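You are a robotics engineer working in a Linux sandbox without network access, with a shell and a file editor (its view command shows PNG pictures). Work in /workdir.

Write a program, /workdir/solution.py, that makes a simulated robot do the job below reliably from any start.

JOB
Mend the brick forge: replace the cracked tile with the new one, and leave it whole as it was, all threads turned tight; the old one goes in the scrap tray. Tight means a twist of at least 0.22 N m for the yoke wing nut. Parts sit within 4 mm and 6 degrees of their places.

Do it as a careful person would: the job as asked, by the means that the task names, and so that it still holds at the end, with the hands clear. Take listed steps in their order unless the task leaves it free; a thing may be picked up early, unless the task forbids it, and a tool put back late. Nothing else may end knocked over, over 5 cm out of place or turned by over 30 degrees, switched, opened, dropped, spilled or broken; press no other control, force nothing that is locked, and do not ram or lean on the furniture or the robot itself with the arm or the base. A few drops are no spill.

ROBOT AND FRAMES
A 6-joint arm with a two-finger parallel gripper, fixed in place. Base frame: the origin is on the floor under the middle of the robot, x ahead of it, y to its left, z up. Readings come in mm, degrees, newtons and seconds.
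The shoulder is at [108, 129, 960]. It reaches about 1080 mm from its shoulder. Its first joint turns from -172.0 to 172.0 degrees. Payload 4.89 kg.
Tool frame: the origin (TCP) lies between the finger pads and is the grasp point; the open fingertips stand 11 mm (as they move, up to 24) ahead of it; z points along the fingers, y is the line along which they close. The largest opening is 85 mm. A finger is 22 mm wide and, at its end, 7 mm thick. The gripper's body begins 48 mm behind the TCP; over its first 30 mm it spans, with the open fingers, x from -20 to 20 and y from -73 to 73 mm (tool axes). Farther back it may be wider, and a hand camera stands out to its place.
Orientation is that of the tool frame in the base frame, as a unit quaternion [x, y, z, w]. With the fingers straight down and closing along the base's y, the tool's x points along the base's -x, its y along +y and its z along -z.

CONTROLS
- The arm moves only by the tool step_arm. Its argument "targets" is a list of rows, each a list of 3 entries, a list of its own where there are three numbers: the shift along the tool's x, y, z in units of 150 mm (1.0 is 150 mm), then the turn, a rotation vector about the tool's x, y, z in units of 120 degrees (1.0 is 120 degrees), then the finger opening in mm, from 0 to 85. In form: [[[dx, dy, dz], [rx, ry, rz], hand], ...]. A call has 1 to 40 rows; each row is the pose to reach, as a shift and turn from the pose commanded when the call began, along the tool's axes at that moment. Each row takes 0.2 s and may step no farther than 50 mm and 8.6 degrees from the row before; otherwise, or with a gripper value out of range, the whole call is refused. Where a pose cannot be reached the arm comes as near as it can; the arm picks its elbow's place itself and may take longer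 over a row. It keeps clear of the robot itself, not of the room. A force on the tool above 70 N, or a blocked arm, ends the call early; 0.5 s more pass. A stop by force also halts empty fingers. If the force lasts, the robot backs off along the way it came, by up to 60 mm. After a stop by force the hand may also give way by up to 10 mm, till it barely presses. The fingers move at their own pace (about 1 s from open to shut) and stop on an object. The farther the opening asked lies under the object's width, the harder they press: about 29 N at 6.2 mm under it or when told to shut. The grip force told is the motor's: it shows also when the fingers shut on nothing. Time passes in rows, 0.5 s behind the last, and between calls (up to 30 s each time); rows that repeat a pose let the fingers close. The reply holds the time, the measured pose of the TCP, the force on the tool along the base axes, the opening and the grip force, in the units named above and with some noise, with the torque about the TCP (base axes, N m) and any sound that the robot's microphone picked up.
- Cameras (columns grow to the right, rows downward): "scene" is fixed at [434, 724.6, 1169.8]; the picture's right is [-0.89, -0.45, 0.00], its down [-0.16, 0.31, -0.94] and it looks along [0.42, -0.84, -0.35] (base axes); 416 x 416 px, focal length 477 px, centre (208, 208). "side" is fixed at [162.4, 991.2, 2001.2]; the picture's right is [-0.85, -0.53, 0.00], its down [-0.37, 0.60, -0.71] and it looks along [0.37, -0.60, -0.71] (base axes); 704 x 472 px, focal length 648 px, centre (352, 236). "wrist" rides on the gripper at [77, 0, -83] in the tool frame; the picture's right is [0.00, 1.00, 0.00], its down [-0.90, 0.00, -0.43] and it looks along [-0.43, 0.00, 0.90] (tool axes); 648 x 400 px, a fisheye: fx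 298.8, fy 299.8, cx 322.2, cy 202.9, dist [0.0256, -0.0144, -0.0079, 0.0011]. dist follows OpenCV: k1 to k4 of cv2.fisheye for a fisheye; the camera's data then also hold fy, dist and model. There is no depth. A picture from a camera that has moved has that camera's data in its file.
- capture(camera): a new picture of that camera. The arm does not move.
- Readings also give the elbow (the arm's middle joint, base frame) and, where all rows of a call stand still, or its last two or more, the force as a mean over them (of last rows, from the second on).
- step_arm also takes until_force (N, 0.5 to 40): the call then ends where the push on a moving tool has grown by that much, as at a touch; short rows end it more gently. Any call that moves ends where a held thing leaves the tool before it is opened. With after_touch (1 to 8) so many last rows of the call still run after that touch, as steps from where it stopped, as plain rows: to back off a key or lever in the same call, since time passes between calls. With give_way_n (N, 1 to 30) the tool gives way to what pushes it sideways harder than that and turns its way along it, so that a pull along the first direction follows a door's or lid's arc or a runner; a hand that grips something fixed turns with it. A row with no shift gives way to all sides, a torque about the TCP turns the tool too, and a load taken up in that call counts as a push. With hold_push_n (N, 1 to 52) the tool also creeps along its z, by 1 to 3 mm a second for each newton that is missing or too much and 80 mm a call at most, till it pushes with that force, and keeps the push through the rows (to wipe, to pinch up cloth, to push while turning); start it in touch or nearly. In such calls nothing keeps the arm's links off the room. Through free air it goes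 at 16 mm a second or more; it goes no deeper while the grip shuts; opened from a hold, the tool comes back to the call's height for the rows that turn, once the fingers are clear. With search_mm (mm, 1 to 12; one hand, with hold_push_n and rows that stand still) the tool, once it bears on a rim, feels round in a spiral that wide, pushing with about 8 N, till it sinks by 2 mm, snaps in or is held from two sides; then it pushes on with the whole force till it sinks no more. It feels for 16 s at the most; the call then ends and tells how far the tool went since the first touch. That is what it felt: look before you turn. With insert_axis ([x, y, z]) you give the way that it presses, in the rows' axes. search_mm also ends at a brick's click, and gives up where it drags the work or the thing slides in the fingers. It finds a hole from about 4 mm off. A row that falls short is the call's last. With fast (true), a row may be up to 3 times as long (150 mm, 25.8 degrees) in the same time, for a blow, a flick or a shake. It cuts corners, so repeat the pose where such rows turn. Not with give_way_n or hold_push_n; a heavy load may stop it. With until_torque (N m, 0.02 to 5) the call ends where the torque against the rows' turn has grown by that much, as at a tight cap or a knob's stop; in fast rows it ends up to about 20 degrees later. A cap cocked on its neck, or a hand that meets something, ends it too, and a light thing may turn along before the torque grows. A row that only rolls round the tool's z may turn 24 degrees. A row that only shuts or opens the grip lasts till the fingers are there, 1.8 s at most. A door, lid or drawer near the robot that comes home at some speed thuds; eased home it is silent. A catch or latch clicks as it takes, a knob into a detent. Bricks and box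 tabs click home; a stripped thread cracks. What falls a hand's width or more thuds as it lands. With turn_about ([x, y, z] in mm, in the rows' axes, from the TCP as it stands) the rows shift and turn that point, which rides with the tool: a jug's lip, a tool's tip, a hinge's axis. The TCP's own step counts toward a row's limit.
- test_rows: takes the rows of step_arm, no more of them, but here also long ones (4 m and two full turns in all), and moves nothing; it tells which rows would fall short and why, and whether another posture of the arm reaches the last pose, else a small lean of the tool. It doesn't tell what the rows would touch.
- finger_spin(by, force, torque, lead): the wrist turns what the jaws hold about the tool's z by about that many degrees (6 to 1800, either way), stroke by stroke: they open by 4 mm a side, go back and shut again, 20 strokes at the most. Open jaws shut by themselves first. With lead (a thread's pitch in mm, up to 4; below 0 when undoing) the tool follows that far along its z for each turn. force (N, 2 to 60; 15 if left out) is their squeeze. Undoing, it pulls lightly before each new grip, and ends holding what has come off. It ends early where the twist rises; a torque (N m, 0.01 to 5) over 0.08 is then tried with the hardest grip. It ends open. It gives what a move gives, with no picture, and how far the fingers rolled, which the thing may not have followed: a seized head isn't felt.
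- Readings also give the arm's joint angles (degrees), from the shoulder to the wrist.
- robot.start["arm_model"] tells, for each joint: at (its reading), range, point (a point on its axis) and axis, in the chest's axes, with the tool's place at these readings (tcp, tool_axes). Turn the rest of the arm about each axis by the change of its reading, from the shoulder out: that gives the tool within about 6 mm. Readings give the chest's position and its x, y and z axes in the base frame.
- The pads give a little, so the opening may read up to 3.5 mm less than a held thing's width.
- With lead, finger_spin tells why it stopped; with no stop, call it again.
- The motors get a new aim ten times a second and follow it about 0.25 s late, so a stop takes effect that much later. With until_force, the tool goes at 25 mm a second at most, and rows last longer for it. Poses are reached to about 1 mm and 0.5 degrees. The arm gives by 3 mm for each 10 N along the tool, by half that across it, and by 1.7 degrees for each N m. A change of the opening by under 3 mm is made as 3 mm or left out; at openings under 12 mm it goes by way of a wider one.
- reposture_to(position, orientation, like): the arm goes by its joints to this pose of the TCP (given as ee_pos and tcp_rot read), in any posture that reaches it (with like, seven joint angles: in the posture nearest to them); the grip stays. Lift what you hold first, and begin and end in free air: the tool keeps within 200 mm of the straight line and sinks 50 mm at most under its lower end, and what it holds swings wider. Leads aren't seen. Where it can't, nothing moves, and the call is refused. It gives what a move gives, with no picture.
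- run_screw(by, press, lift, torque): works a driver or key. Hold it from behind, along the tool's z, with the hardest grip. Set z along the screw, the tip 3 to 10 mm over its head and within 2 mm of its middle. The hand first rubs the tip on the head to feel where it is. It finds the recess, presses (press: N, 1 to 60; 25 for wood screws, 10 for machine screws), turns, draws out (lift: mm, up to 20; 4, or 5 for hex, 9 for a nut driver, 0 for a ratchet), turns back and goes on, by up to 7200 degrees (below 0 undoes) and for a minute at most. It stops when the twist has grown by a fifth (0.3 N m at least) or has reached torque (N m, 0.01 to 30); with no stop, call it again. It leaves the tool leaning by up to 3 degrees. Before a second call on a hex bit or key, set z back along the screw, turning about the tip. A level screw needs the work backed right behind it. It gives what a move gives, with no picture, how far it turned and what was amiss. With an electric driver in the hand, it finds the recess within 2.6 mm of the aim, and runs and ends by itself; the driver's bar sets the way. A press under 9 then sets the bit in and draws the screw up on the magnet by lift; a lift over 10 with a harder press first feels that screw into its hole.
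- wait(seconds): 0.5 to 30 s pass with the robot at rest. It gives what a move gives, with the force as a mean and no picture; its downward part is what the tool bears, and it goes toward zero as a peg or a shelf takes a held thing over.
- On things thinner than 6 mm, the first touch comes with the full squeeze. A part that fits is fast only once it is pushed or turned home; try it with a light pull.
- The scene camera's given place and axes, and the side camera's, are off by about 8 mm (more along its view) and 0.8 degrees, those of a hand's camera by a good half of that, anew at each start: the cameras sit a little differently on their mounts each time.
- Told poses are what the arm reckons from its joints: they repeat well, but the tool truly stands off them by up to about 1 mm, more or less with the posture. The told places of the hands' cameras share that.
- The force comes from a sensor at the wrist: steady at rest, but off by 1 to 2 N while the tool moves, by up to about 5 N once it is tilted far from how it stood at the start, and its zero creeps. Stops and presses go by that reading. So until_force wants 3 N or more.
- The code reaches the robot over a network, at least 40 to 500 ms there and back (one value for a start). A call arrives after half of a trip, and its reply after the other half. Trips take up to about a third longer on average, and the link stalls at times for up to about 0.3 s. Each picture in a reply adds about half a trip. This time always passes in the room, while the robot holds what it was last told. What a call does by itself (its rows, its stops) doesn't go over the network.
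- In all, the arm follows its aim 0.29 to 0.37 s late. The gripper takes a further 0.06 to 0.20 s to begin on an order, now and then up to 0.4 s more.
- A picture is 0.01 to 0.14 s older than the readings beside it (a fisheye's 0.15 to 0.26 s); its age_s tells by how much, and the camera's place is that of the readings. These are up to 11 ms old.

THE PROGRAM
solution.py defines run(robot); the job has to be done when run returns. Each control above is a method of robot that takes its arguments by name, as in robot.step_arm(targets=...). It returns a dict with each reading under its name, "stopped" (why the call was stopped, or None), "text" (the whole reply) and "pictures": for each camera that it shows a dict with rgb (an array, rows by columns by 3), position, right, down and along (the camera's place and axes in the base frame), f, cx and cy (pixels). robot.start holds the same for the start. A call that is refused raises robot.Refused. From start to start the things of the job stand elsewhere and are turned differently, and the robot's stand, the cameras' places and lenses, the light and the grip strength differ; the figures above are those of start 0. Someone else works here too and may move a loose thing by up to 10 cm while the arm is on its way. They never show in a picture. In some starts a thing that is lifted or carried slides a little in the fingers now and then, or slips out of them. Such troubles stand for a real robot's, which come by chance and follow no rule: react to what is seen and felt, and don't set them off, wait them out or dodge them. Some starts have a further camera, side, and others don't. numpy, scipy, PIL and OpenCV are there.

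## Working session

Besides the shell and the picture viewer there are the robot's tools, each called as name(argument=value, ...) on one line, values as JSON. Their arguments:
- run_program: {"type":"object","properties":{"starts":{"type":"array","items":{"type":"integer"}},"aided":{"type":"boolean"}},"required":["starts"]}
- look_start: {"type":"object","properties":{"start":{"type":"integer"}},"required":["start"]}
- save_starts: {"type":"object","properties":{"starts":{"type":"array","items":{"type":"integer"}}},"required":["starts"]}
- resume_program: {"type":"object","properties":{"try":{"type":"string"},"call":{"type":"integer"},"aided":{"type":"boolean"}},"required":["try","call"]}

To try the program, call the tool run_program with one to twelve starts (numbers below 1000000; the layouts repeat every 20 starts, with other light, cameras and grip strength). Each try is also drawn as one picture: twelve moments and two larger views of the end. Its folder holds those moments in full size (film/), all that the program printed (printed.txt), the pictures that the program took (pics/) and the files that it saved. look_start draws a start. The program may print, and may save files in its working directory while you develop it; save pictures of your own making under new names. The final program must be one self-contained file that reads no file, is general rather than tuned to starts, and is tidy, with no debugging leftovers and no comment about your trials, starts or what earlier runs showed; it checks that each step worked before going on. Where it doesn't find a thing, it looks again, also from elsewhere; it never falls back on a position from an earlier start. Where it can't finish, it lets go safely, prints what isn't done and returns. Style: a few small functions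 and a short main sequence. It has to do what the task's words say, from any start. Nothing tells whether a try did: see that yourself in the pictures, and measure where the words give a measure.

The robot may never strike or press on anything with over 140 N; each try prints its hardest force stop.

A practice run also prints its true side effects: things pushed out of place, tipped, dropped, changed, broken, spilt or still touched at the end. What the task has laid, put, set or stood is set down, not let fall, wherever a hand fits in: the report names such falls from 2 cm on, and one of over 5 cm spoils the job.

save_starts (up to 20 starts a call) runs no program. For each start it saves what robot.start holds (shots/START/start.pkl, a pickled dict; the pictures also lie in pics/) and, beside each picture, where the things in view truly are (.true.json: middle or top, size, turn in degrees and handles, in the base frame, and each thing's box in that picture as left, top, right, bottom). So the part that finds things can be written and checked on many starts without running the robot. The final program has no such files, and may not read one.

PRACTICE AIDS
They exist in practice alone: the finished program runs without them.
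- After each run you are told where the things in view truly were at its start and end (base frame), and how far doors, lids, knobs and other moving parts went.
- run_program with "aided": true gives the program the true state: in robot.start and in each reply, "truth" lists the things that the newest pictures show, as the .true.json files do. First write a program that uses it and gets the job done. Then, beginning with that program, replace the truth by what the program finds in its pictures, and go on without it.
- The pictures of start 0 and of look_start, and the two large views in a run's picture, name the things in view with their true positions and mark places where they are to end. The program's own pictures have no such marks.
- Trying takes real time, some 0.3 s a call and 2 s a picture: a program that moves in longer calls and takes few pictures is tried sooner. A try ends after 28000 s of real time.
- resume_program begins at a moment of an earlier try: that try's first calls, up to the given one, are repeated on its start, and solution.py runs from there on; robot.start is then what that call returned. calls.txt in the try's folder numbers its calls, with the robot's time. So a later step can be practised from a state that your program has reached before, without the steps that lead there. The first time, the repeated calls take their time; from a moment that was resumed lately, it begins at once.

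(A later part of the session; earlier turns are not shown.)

```bash
cd /workdir; ls; ls dev runs; cat dev/base.py; cat dev/dv.py; cat dev/mont.py; cat dev/ex9.py
```

```text
dev
lst.py
pics
runs
shots
solution.py
start0
dev:
base.py
dv.py
ex1.py
ex2.py
ex3.py
ex4.py
ex5.py
ex6.py
ex7.py
ex8.py
ex9.py
mont.py

runs:
002_start17
003_start15
004_start15
005_start15
006_start15
007_start15
008_start15
009_start15
010_start15
011_start0
011_start1
011_start10
011_start12
011_start13
011_start14
011_start19
011_start2
011_start3
011_start4
011_start5
011_start7
import numpy as np, cv2, pickle
from scipy.spatial.transform import Rotation as Rot

def down(yaw):
    """tool straight down; yaw=0: camera on the robot's side, fingers close along y"""
    return Rot.from_euler('z', yaw, degrees=True).as_matrix() @ np.diag([-1., 1., -1.])

class Arm:
    def __init__(s, robot):
        s.r = robot; s.last = robot.start
        s.p = np.array(s.last['ee_pos'], float); s.R = Rot.from_quat(s.last['tcp_rot']).as_matrix()
        s.w = min(85., s.last['gripper_width'])
    def sync(s):
        s.p = np.array(s.last['ee_pos'], float); s.R = Rot.from_quat(s.last['tcp_rot']).as_matrix()
    def go(s, p=None, R=None, w=None, step=40., hold=0, **kw):
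        p = s.p if p is None else np.array(p, float); R = s.R if R is None else R
        w = s.w if w is None else w
        d = s.R.T @ (p - s.p); rv = Rot.from_matrix(s.R.T @ R).as_rotvec(degrees=True)
        n = int(max(1, np.ceil(np.linalg.norm(d) / step), np.ceil(np.linalg.norm(rv) / 8.)))
        rows = [[list(d * k / n / 150), list(rv * k / n / 120), float(w)] for k in range(1, n + 1)]
        rows += [rows[-1]] * hold
        s.last = s.r.step_arm(targets=rows, **kw); s.w = w
        if s.last['stopped'] or 'out of reach' in s.last['text']: s.sync()
        else: s.p, s.R = p, R
        return s.last
    def pic(s, cam='wrist'):
        return s.r.capture(camera=cam)

CAM_P = np.array([77., 0, -83.]); 
CAM_R = np.array([[0, 1, 0], [-0.9027, 0, -0.4304], [-0.4304, 0, 0.9027]]).T
def look_pose(c, t, up=(0, 0, 1)):
    c = np.array(c, float); a = np.array(t, float) - c; a /= np.linalg.norm(a)
    dn = np.array(up, float); dn = dn - a * (dn @ a); dn /= np.linalg.norm(dn)
    Rc = np.array([np.cross(dn, a), dn, a]).T
    R = Rc @ CAM_R.T
    R = Rot.from_matrix(R).as_matrix()
    return c - R @ CAM_P, R

def brief(r, tag=''):
    skip=('chest','elbow','joints allow','joint angles','tcp_rot','grip_force')
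    print(tag, '|'.join(l[:70] for l in r['text'].split('\n') if not l.startswith(skip)).replace('contact_force','F').replace('mean force','Fm').replace('ft_torque','T').replace('gripper_width','w').replace('ee_pos','p').replace('the force on the tool changed by as much as was ask','F'))
def tru(r, name):
    for t in r['truth']:
        if name in t['name']: print('   ', t['name'], t.get('centre'), t.get('size'), t.get('yaw'), t.get('tilt'), {k:v for k,v in t.items() if k not in ('name','centre','size','yaw','tilt','foot_top_z')})
def path(a, way, **kw):
    """way: list of (p, yaw, w, hold); the tool points down; yaw is unwrapped"""
    y0 = a.yaw; p0 = a.p.copy(); rows = []; p1, y1 = p0, y0
    for p, y, w, hold in way:
        p = np.array(p, float)
        n = int(max(1, np.ceil(np.linalg.norm(p - p1) / 20), np.ceil(abs(y - y1) / (22.5 if np.linalg.norm((p - p1)) < 1e-6 else 8))))
        for k in range(1, n + 1):
            rows.append([list(a.R.T @ (p1 + (p - p1) * k / n - p0) / 150), [0, 0, -(y1 + (y - y1) * k / n - y0) / 120], w])
        rows += [rows[-1]] * hold
        p1, y1 = p, y
    a.last = a.r.step_arm(targets=rows, **kw); a.w = w
    if a.last['stopped']: a.sync(); a.yaw = y0 + ((np.degrees(np.arctan2(-a.R[1, 0], -a.R[0, 0])) - (y0 + y1) / 2 + 180) % 360 - 180) + (y1 - y0) / 2
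    else: a.p, a.yaw, a.R = p1, y1, down(y1)
    return a.last
import numpy as np, cv2, json, pickle, glob
from PIL import Image
def load(path):
    path=path.replace('.png','')
    c=json.load(open(path+'.json')); c={k:(np.array(v) if isinstance(v,list) else v) for k,v in c.items()}
    c['rgb']=np.array(Image.open(path+'.png').convert('RGB')); return c
def proj(c,P):
    Q=(np.asarray(P,float)-c['position'])@np.array([c['right'],c['down'],c['along']]).T
    if 'dist' in c:
        r=np.hypot(Q[...,0],Q[...,1])+1e-9; t=np.arctan2(r,Q[...,2]); k=c['dist']; t2=t*t
        td=t*(1+t2*(k[0]+t2*(k[1]+t2*(k[2]+t2*k[3]))))
        td=np.where(t>1.4,1e3,td)
        return np.stack([c['cx']+c['f']*td*Q[...,0]/r,c['cy']+c['fy']*td*Q[...,1]/r],-1)
    return np.stack([c['cx']+c['f']*Q[...,0]/Q[...,2],c['cy']+c['f']*Q[...,1]/Q[...,2]],-1)
def ortho(c,x0,x1,y0,y1,z,s=1.):
    X,Y=np.meshgrid(np.arange(x1,x0,-s),np.arange(y1,y0,-s),indexing='ij')
    uv=proj(c,np.stack([X,Y,X*0+z],-1)).astype(np.float32)
    return cv2.remap(c['rgb'],uv[...,0],uv[...,1],cv2.INTER_LINEAR)
import sys,glob
from PIL import Image, ImageDraw
run=sys.argv[1]; fs=sorted(glob.glob(f'/workdir/runs/{run}*/pics/*_wrist.png'))
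if len(sys.argv)>2:
    ns=sys.argv[2].split(',')
    if '-' in ns[0]:
        a,b=map(int,ns[0].split('-')); fs=[f for f in fs if a<=int(f.split('/')[-1].split('_')[0])<=b]
    else: fs=[f for n in ns for f in fs if int(f.split('/')[-1].split('_')[0])==int(n)]
sc=float(sys.argv[3]) if len(sys.argv)>3 else 1
nc=int(sys.argv[4]) if len(sys.argv)>4 else 3
w,h=int(648*sc),int(400*sc)
W=Image.new('RGB',(w*nc,h*((len(fs)+nc-1)//nc)))
for i,f in enumerate(fs):
    im=Image.open(f).convert('RGB').resize((w,h),Image.BICUBIC); ImageDraw.Draw(im).text((3,3),f.split('/')[-1][:4],fill=(255,255,0)); W.paste(im,(w*(i%nc),h*(i//nc)))
W.save('/tmp/a.png'); print([f.split('/')[-1][:3] for f in fs])
def run(robot):
    a = Arm(robot); log = []
    def shot(p, R=None):
        a.sync(); r = a.go(p, R, hold=2, step=48); s = a.pic(); log.append((r['ee_pos'], r['tcp_rot'], r['gripper_width'], s['truth'], 'out of reach' in r['text'])); return s
    T = {t['name']: t for t in shot([660, 60, 1120], down(0))['truth']}
    c = np.array(T['roof brick']['centre']) * [1, 1, 0]; yaw = T['roof brick']['yaw'] + 90
    tilt = lambda d: Rot.from_euler('y', -d, degrees=True).as_matrix()
    shot(c + [-60, -170, 1060], down(0))
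    shot(c + [-30, 0, 1050], down(80))
    shot(c + [0, 0, 1050], down(0))
    shot(c + [-30, 0, 1050], down(-80))
    shot(c + [-90, 200, 1060], down(0))
    shot(c + [-150, 0, 1030], tilt(15) @ down(0))
    a.go(a.p + [0, 0, 40])
    t = np.array(T['new tile']['centre']); ty = (T['new tile']['yaw'] + 180) % 180 - 90
    a.go([t[0] - 40, t[1], 1050], down(0))
    shot([t[0] - 10, t[1], 900], down(ty / 2))
    shot([t[0] - 10, t[1], 830], down(ty))
    pickle.dump(log, open('log.pkl', 'wb'))
    print([l[4] for l in log])
```

```bash
cd /workdir; ls runs/011_start0 runs/011_start0/pics; cat shots/0/pics/000_wrist.true.json; cat runs/011_start0/pics/*wrist.json | head -50
```

```text
runs/011_start0:
calls.txt
film
film.png
log.pkl
pics
printed.txt
solution.py

runs/011_start0/pics:
000_scene.json
000_scene.png
000_side.json
000_side.png
000_wrist.json
000_wrist.png
002_wrist.json
002_wrist.png
004_wrist.json
004_wrist.png
007_wrist.json
007_wrist.png
009_wrist.json
009_wrist.png
012_wrist.json
012_wrist.png
014_wrist.json
014_wrist.png
017_wrist.json
017_wrist.png
022_wrist.json
022_wrist.png
024_wrist.json
024_wrist.png
{"time_s": 0.0, "things": [{"name": "brick forge frame", "centre": [807.0, 39.0, 818.0], "size": [190.0, 215.0, 156.0], "yaw": -67.0, "tilt": 0, "foot_top_z": [740.0, 896.0], "box": [302, 214, 426, 344]}, {"name": "new tile", "centre": [720.0, 271.0, 750.0], "size": [58.0, 150.0, 20.0], "yaw": -66.0, "tilt": 0, "foot_top_z": [740.0, 760.0], "box": [466, 176, 509, 258]}, {"name": "stepped wall brick", "centre": [838.0, 10.0, 806.0], "size": [32.0, 150.0, 80.0], "yaw": -67.0, "tilt": 0, "foot_top_z": [766.0, 846.0], "box": [327, 252, 355, 284]}, {"name": "stepped wall brick", "centre": [807.0, 82.0, 806.0], "size": [32.0, 150.0, 80.0], "yaw": 113.0, "tilt":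 0, "foot_top_z": [766.0, 846.0], "box": [372, 234, 398, 267]}, {"name": "roof brick", "centre": [823.0, 46.0, 876.0], "size": [110.0, 150.0, 60.0], "yaw": -67.0, "tilt": 0, "foot_top_z": [846.0, 906.0], "box": [327, 259, 426, 351]}, {"name": "clamp yoke", "centre": [823.0, 46.0, 879.0], "size": [190.0, 46.0, 18.0], "yaw": -67.0, "tilt": 0, "foot_top_z": [870.0, 888.0], "box": [317, 291, 422, 343]}, {"name": "gas burner tube", "centre": [823.0, 46.0, 935.0], "size": [42.0, 42.0, 162.0], "yaw": -67.0, "tilt": 0, "foot_top_z": [854.0, 1016.0], "box": [366, 324, 414, 402]}, {"name": "yoke wing nut", "centre": [791.0, 120.0, 886.0], "size": [40.0, 17.0, 22.0], "yaw": -67.0, "tilt": 0, "foot_top_z": [875.0, 897.0]}, {"name": "yoke wing nut", "centre": [854.0, -28.0, 886.0], "size": [40.0, 17.0, 22.0], "yaw": -67.0, "tilt": 0, "foot_top_z": [875.0, 897.0], "box": [320, 329, 344, 346]}, {"name": "cracked tile", "centre": [823.0, 46.0, 776.0], "size": [58.0, 150.0, 20.0], "yaw": -67.0, "tilt": 0, "foot_top_z": [766.0, 786.0], "box": [342, 240, 377, 275]}, {"name": "scrap tray", "top": [810.0, -185.0, 744.0], "size": [100.0, 190.0], "yaw": -90.0}]}{"position": [482.9, -41.2, 1190.7], "right": [-0.0019, 1.0, 0.0003], "down": [0.9027, 0.0016, 0.4304], "along": [0.4304, 0.0011, -0.9027], "f": 298.8, "cx": 322.2, "cy": 202.9, "fy": 299.8, "dist": [0.0256, -0.0144, -0.0079, 0.0011], "model": "fisheye", "age_s": 0.173}{"position": [583.7, 60.6, 1203.7], "right": [-0.0018, 1.0, 0.0002], "down": [0.9028, 0.0016, 0.4302], "along": [0.4302, 0.001, -0.9028], "f": 298.8, "cx": 322.2, "cy": 202.9, "fy": 299.8, "dist": [0.0256, -0.0144, -0.0079, 0.0011], "model": "fisheye", "age_s": 0.171}{"position": [686.6, -124.2, 1144.1], "right": [-0.0019, 1.0, 0.0004], "down": [0.9027, 0.0016, 0.4303], "along":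 [0.4303, 0.0012, -0.9027], "f": 298.8, "cx": 322.2, "cy": 202.9, "fy": 299.8, "dist": [0.0256, -0.0144, -0.0079, 0.0011], "model": "fisheye", "age_s": 0.166}{"position": [780.7, -29.3, 1133.6], "right": [-0.9856, 0.1692, 0.0004], "down": [0.1531, 0.8907, 0.4281], "along": [0.072, 0.4219, -0.9037], "f": 298.8, "cx": 322.2, "cy": 202.9, "fy": 299.8, "dist": [0.0256, -0.0144, -0.0079, 0.0011], "model": "fisheye", "age_s": 0.186}{"position": [746.4, 46.3, 1133.7], "right": [0.0, 1.0, -0.001], "down": [0.9021, 0.0004, 0.4316], "along": [0.4316, -0.001, -0.9021], "f": 298.8, "cx": 322.2, "cy": 202.9, "fy": 299.8, "dist": [0.0256, -0.0144, -0.0079, 0.0011], "model": "fisheye", "age_s": 0.196}{"position": [780.1, 121.5, 1134.7], "right": [0.9841, 0.1774, 0.0034], "down": [0.1589, -0.8896, 0.4281], "along": [0.079, -0.4208, -0.9037], "f": 298.8, "cx": 322.2, "cy": 202.9, "fy": 299.8, "dist": [0.0256, -0.0144, -0.0079, 0.0011], "model": "fisheye", "age_s": 0.195}{"position": [657.9, 247.4, 1144.6], "right": [0.0045, 1.0, 0.0021], "down": [0.9055, -0.005, 0.4243], "along": [0.4243, -0.0, -0.9055], "f": 298.8, "cx": 322.2, "cy": 202.9, "fy": 299.8, "dist": [0.0256, -0.0144, -0.0079, 0.0011], "model": "fisheye", "age_s": 0.194}{"position": [578.2, 45.4, 1090.6], "right": [-0.0055, 1.0, 0.0007], "down": [0.7579, 0.0038, 0.6524], "along": [0.6524, 0.0042, -0.7579], "f": 298.8, "cx": 322.2, "cy": 202.9, "fy": 299.8, "dist": [0.0256, -0.0144, -0.0079, 0.0011], "model": "fisheye", "age_s": 0.172}{"position": [634.4, 255.2, 983.8], "right": [-0.2164, 0.9763, 0.0045], "down": [0.8814, 0.1934, 0.4309], "along": [0.4199, 0.0973, -0.9023], "f": 298.8, "cx": 322.2, "cy": 202.9, "fy": 299.8, "dist": [0.0256, -0.0144, -0.0079, 0.0011], "model": "fisheye", "age_s": 0.194}{"position": [640.2, 240.9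, 913.9], "right": [-0.4018, 0.9157, 0.004], "down": [0.8286, 0.3617, 0.4274], "along": [0.3899, 0.175, -0.9041], "f": 298.8, "cx": 322.2, "cy": 202.9, "fy": 299.8, "dist": [0.0256, -0.0144, -0.0079, 0.0011], "model": "fisheye", "age_s": 0.196}
```

```bash
cd /workdir/dev; python3 mont.py 011_start0 0-30 1 3; cp /tmp/a.png /tmp/a0.png;  python3 mont.py 011_start13 0-30 1 3; cp /tmp/a.png /tmp/a1.png
```

```text
['000', '002', '004', '007', '009', '012', '014', '017', '022', '024']
['000', '002', '004', '007', '009', '012', '014', '017', '022', '024']
```

View /tmp/a0.png

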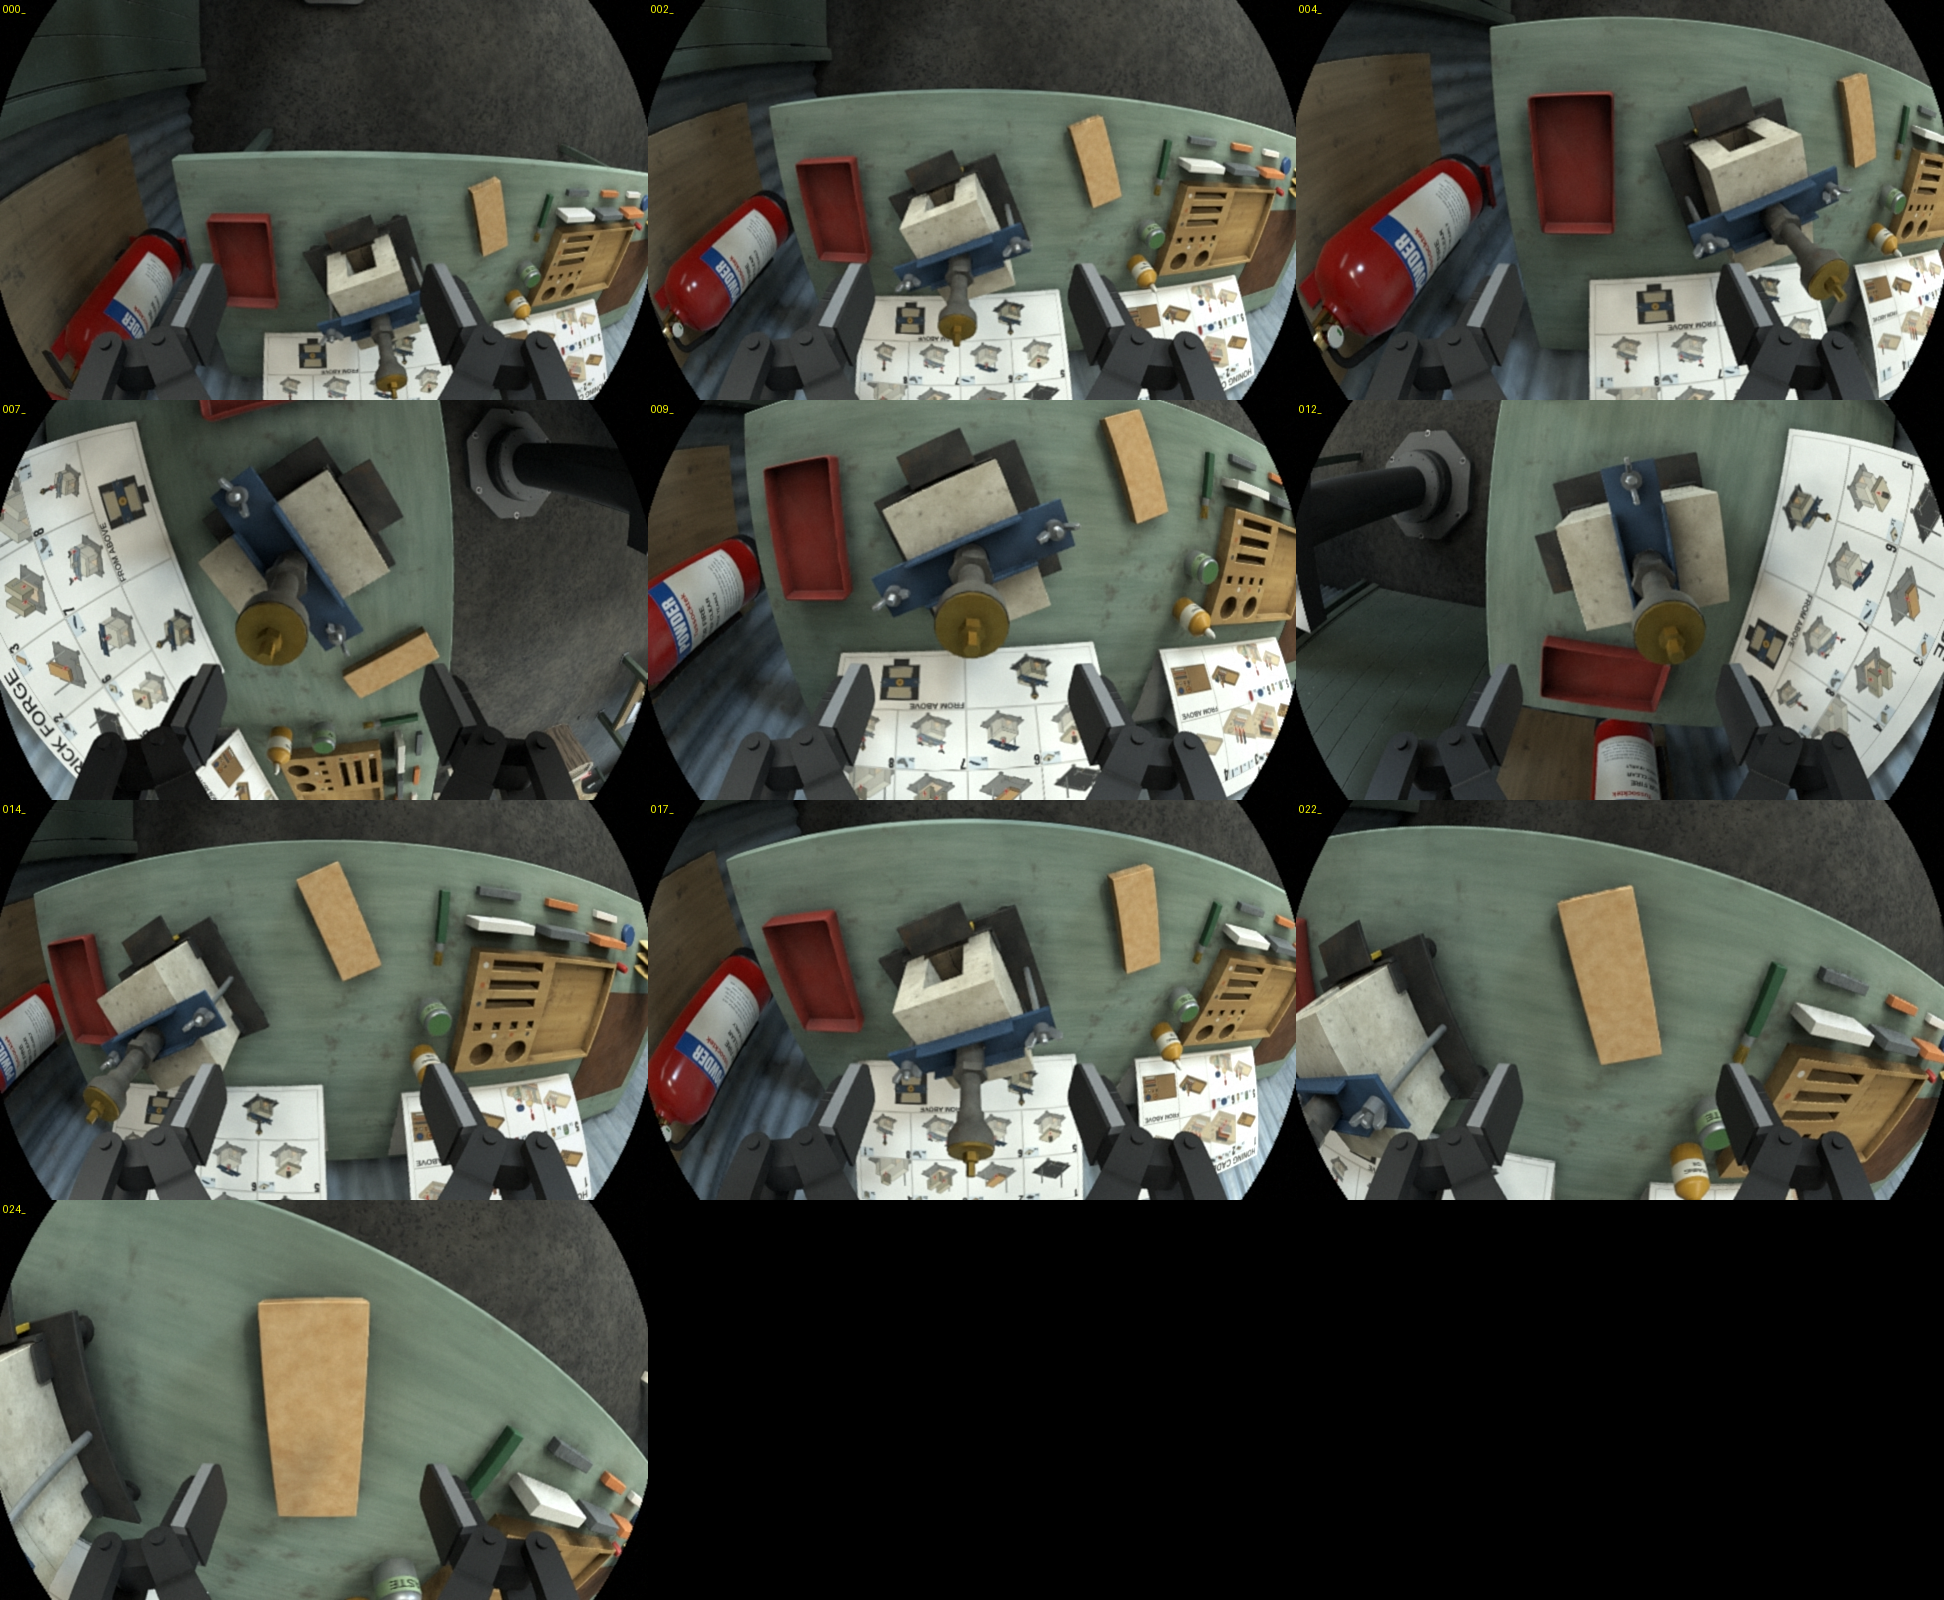

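View /tmp/a1.png

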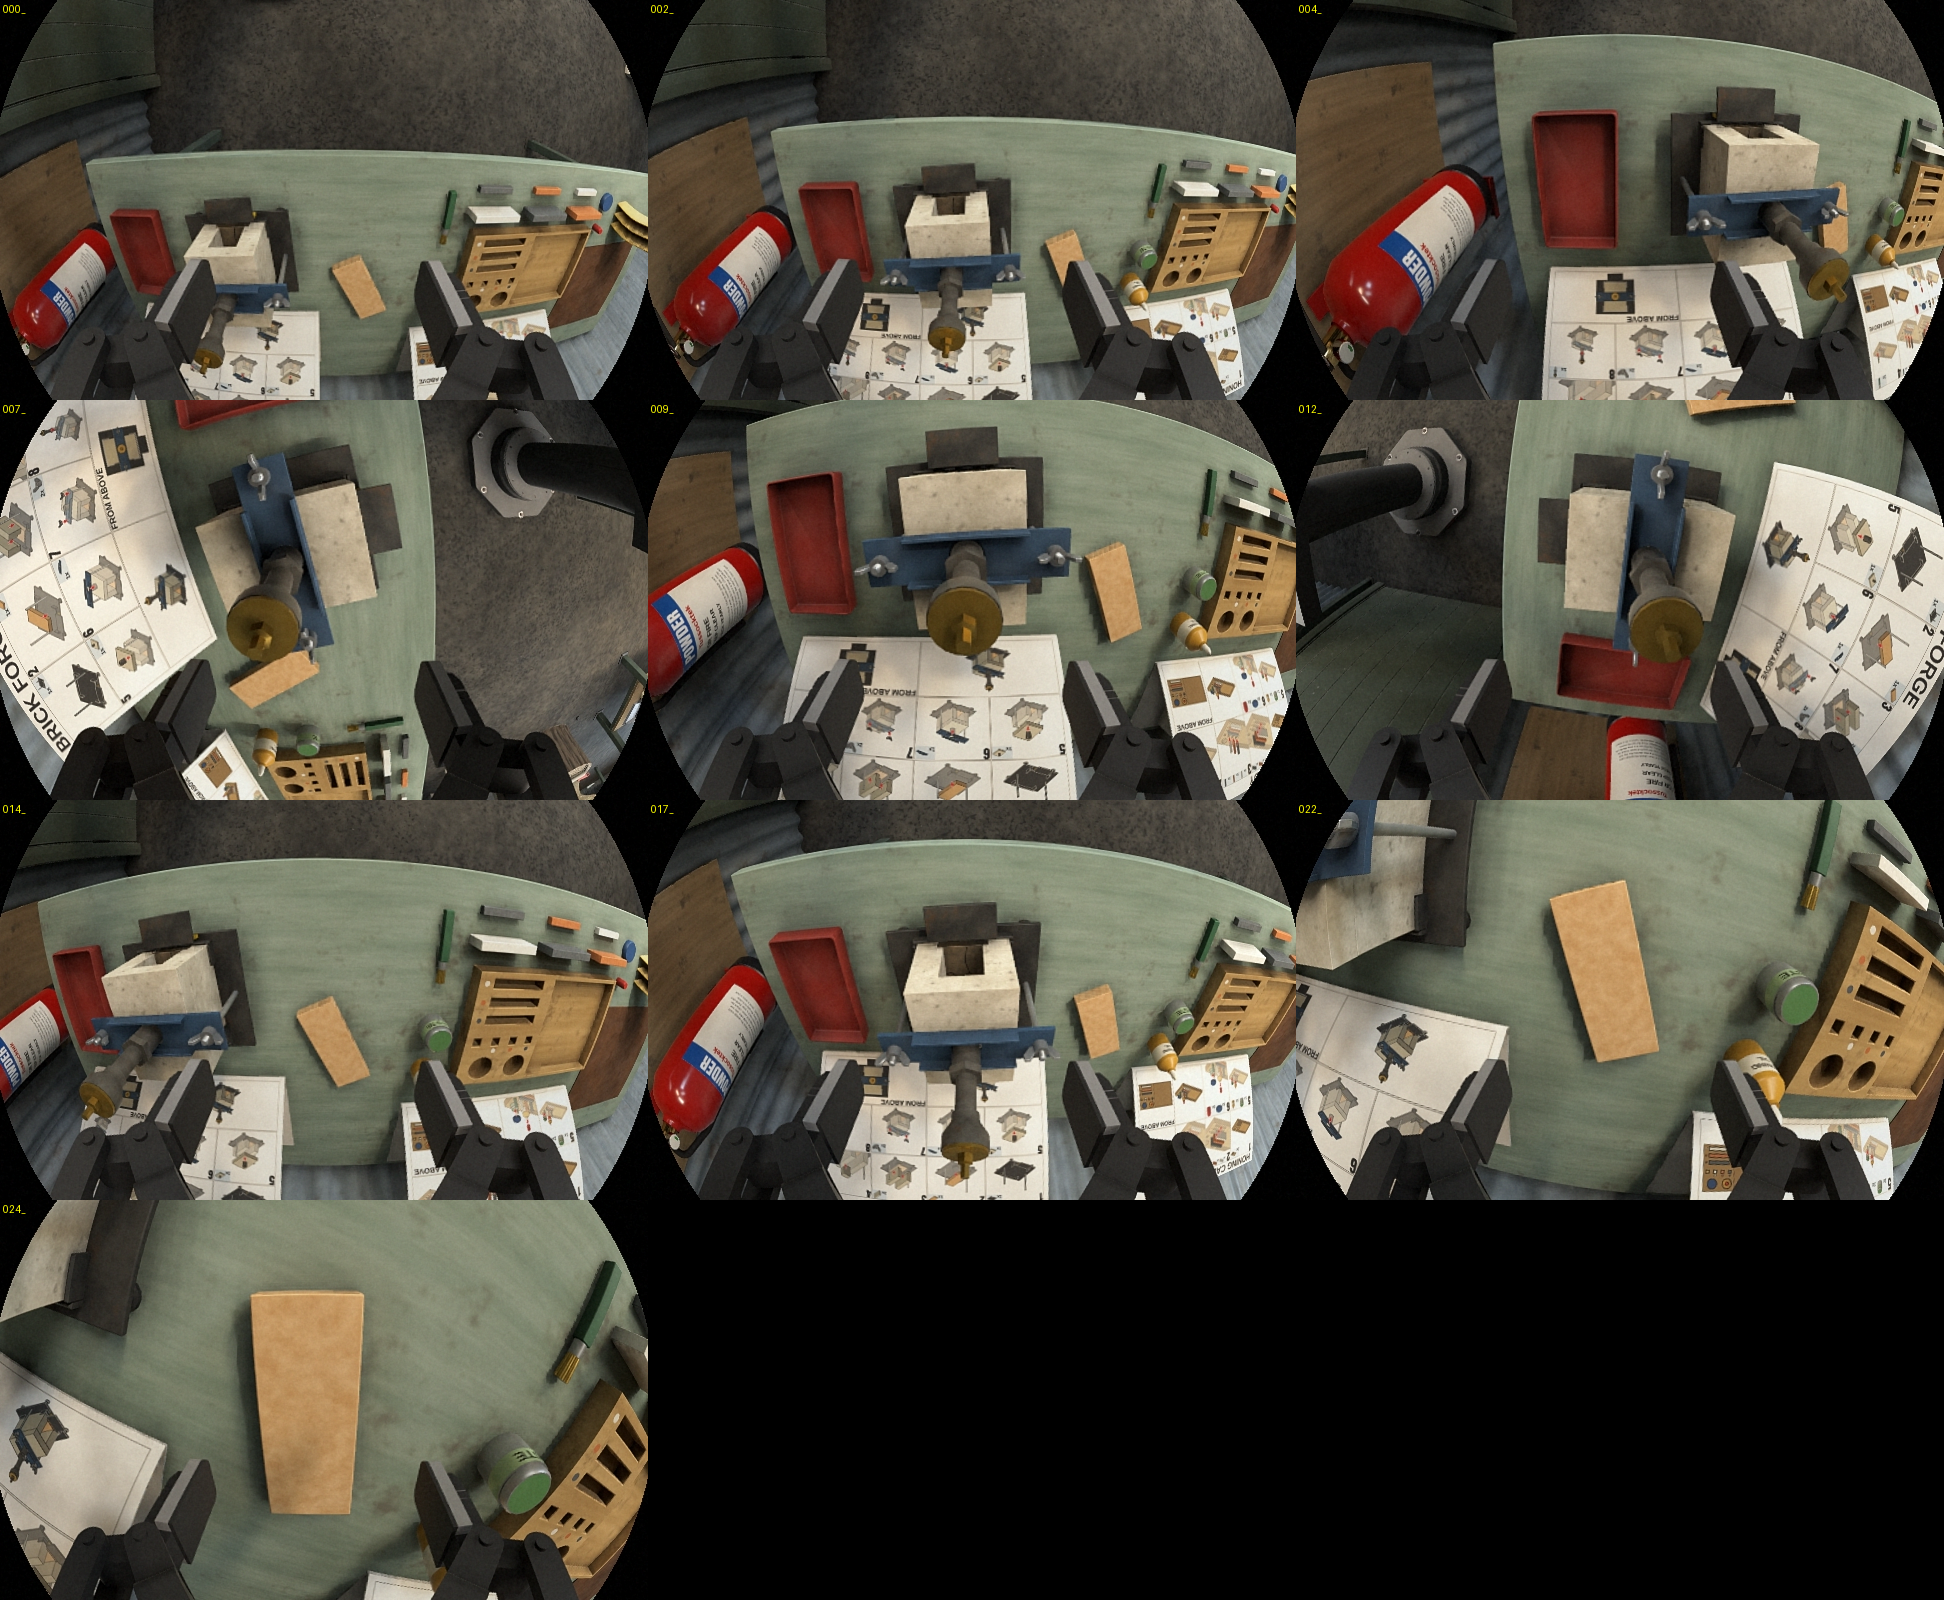

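```bash
cd /workdir/dev; ls ../runs/006_start15/pics | grep png | tr '\n' ' '; python3 mont.py 006_start15 157-290 0.8 4; cp /tmp/a.png /tmp/a0.png;  python3 mont.py 006_start15 291-380 0.8 4; cp /tmp/a.png /tmp/a1.png
```

```text
157_wrist.png 159_wrist.png 226_wrist.png 228_wrist.png 230_wrist.png 234_wrist.png 236_wrist.png 239_wrist.png 241_wrist.png 250_wrist.png 252_wrist.png 254_wrist.png 257_wrist.png 259_wrist.png 261_wrist.png 266_wrist.png 268_wrist.png 269_scene.png 277_wrist.png 280_wrist.png 282_wrist.png 285_wrist.png 287_wrist.png 291_wrist.png 293_wrist.png 302_wrist.png 307_wrist.png 309_wrist.png 318_wrist.png 320_wrist.png 324_wrist.png 327_wrist.png 335_wrist.png 337_wrist.png 339_wrist.png 344_wrist.png 346_wrist.png 354_wrist.png 356_wrist.png 359_wrist.png 361_wrist.png 363_wrist.png 365_wrist.png 367_wrist.png 369_wrist.png 372_wrist.png ['157', '159', '226', '228', '230', '234', '236', '239', '241', '250', '252', '254', '257', '259', '261', '266', '268', '277', '280', '282', '285', '287']
['291', '293', '302', '307', '309', '318', '320', '324', '327', '335', '337', '339', '344', '346', '354', '356', '359', '361', '363', '365', '367', '369', '372']
```

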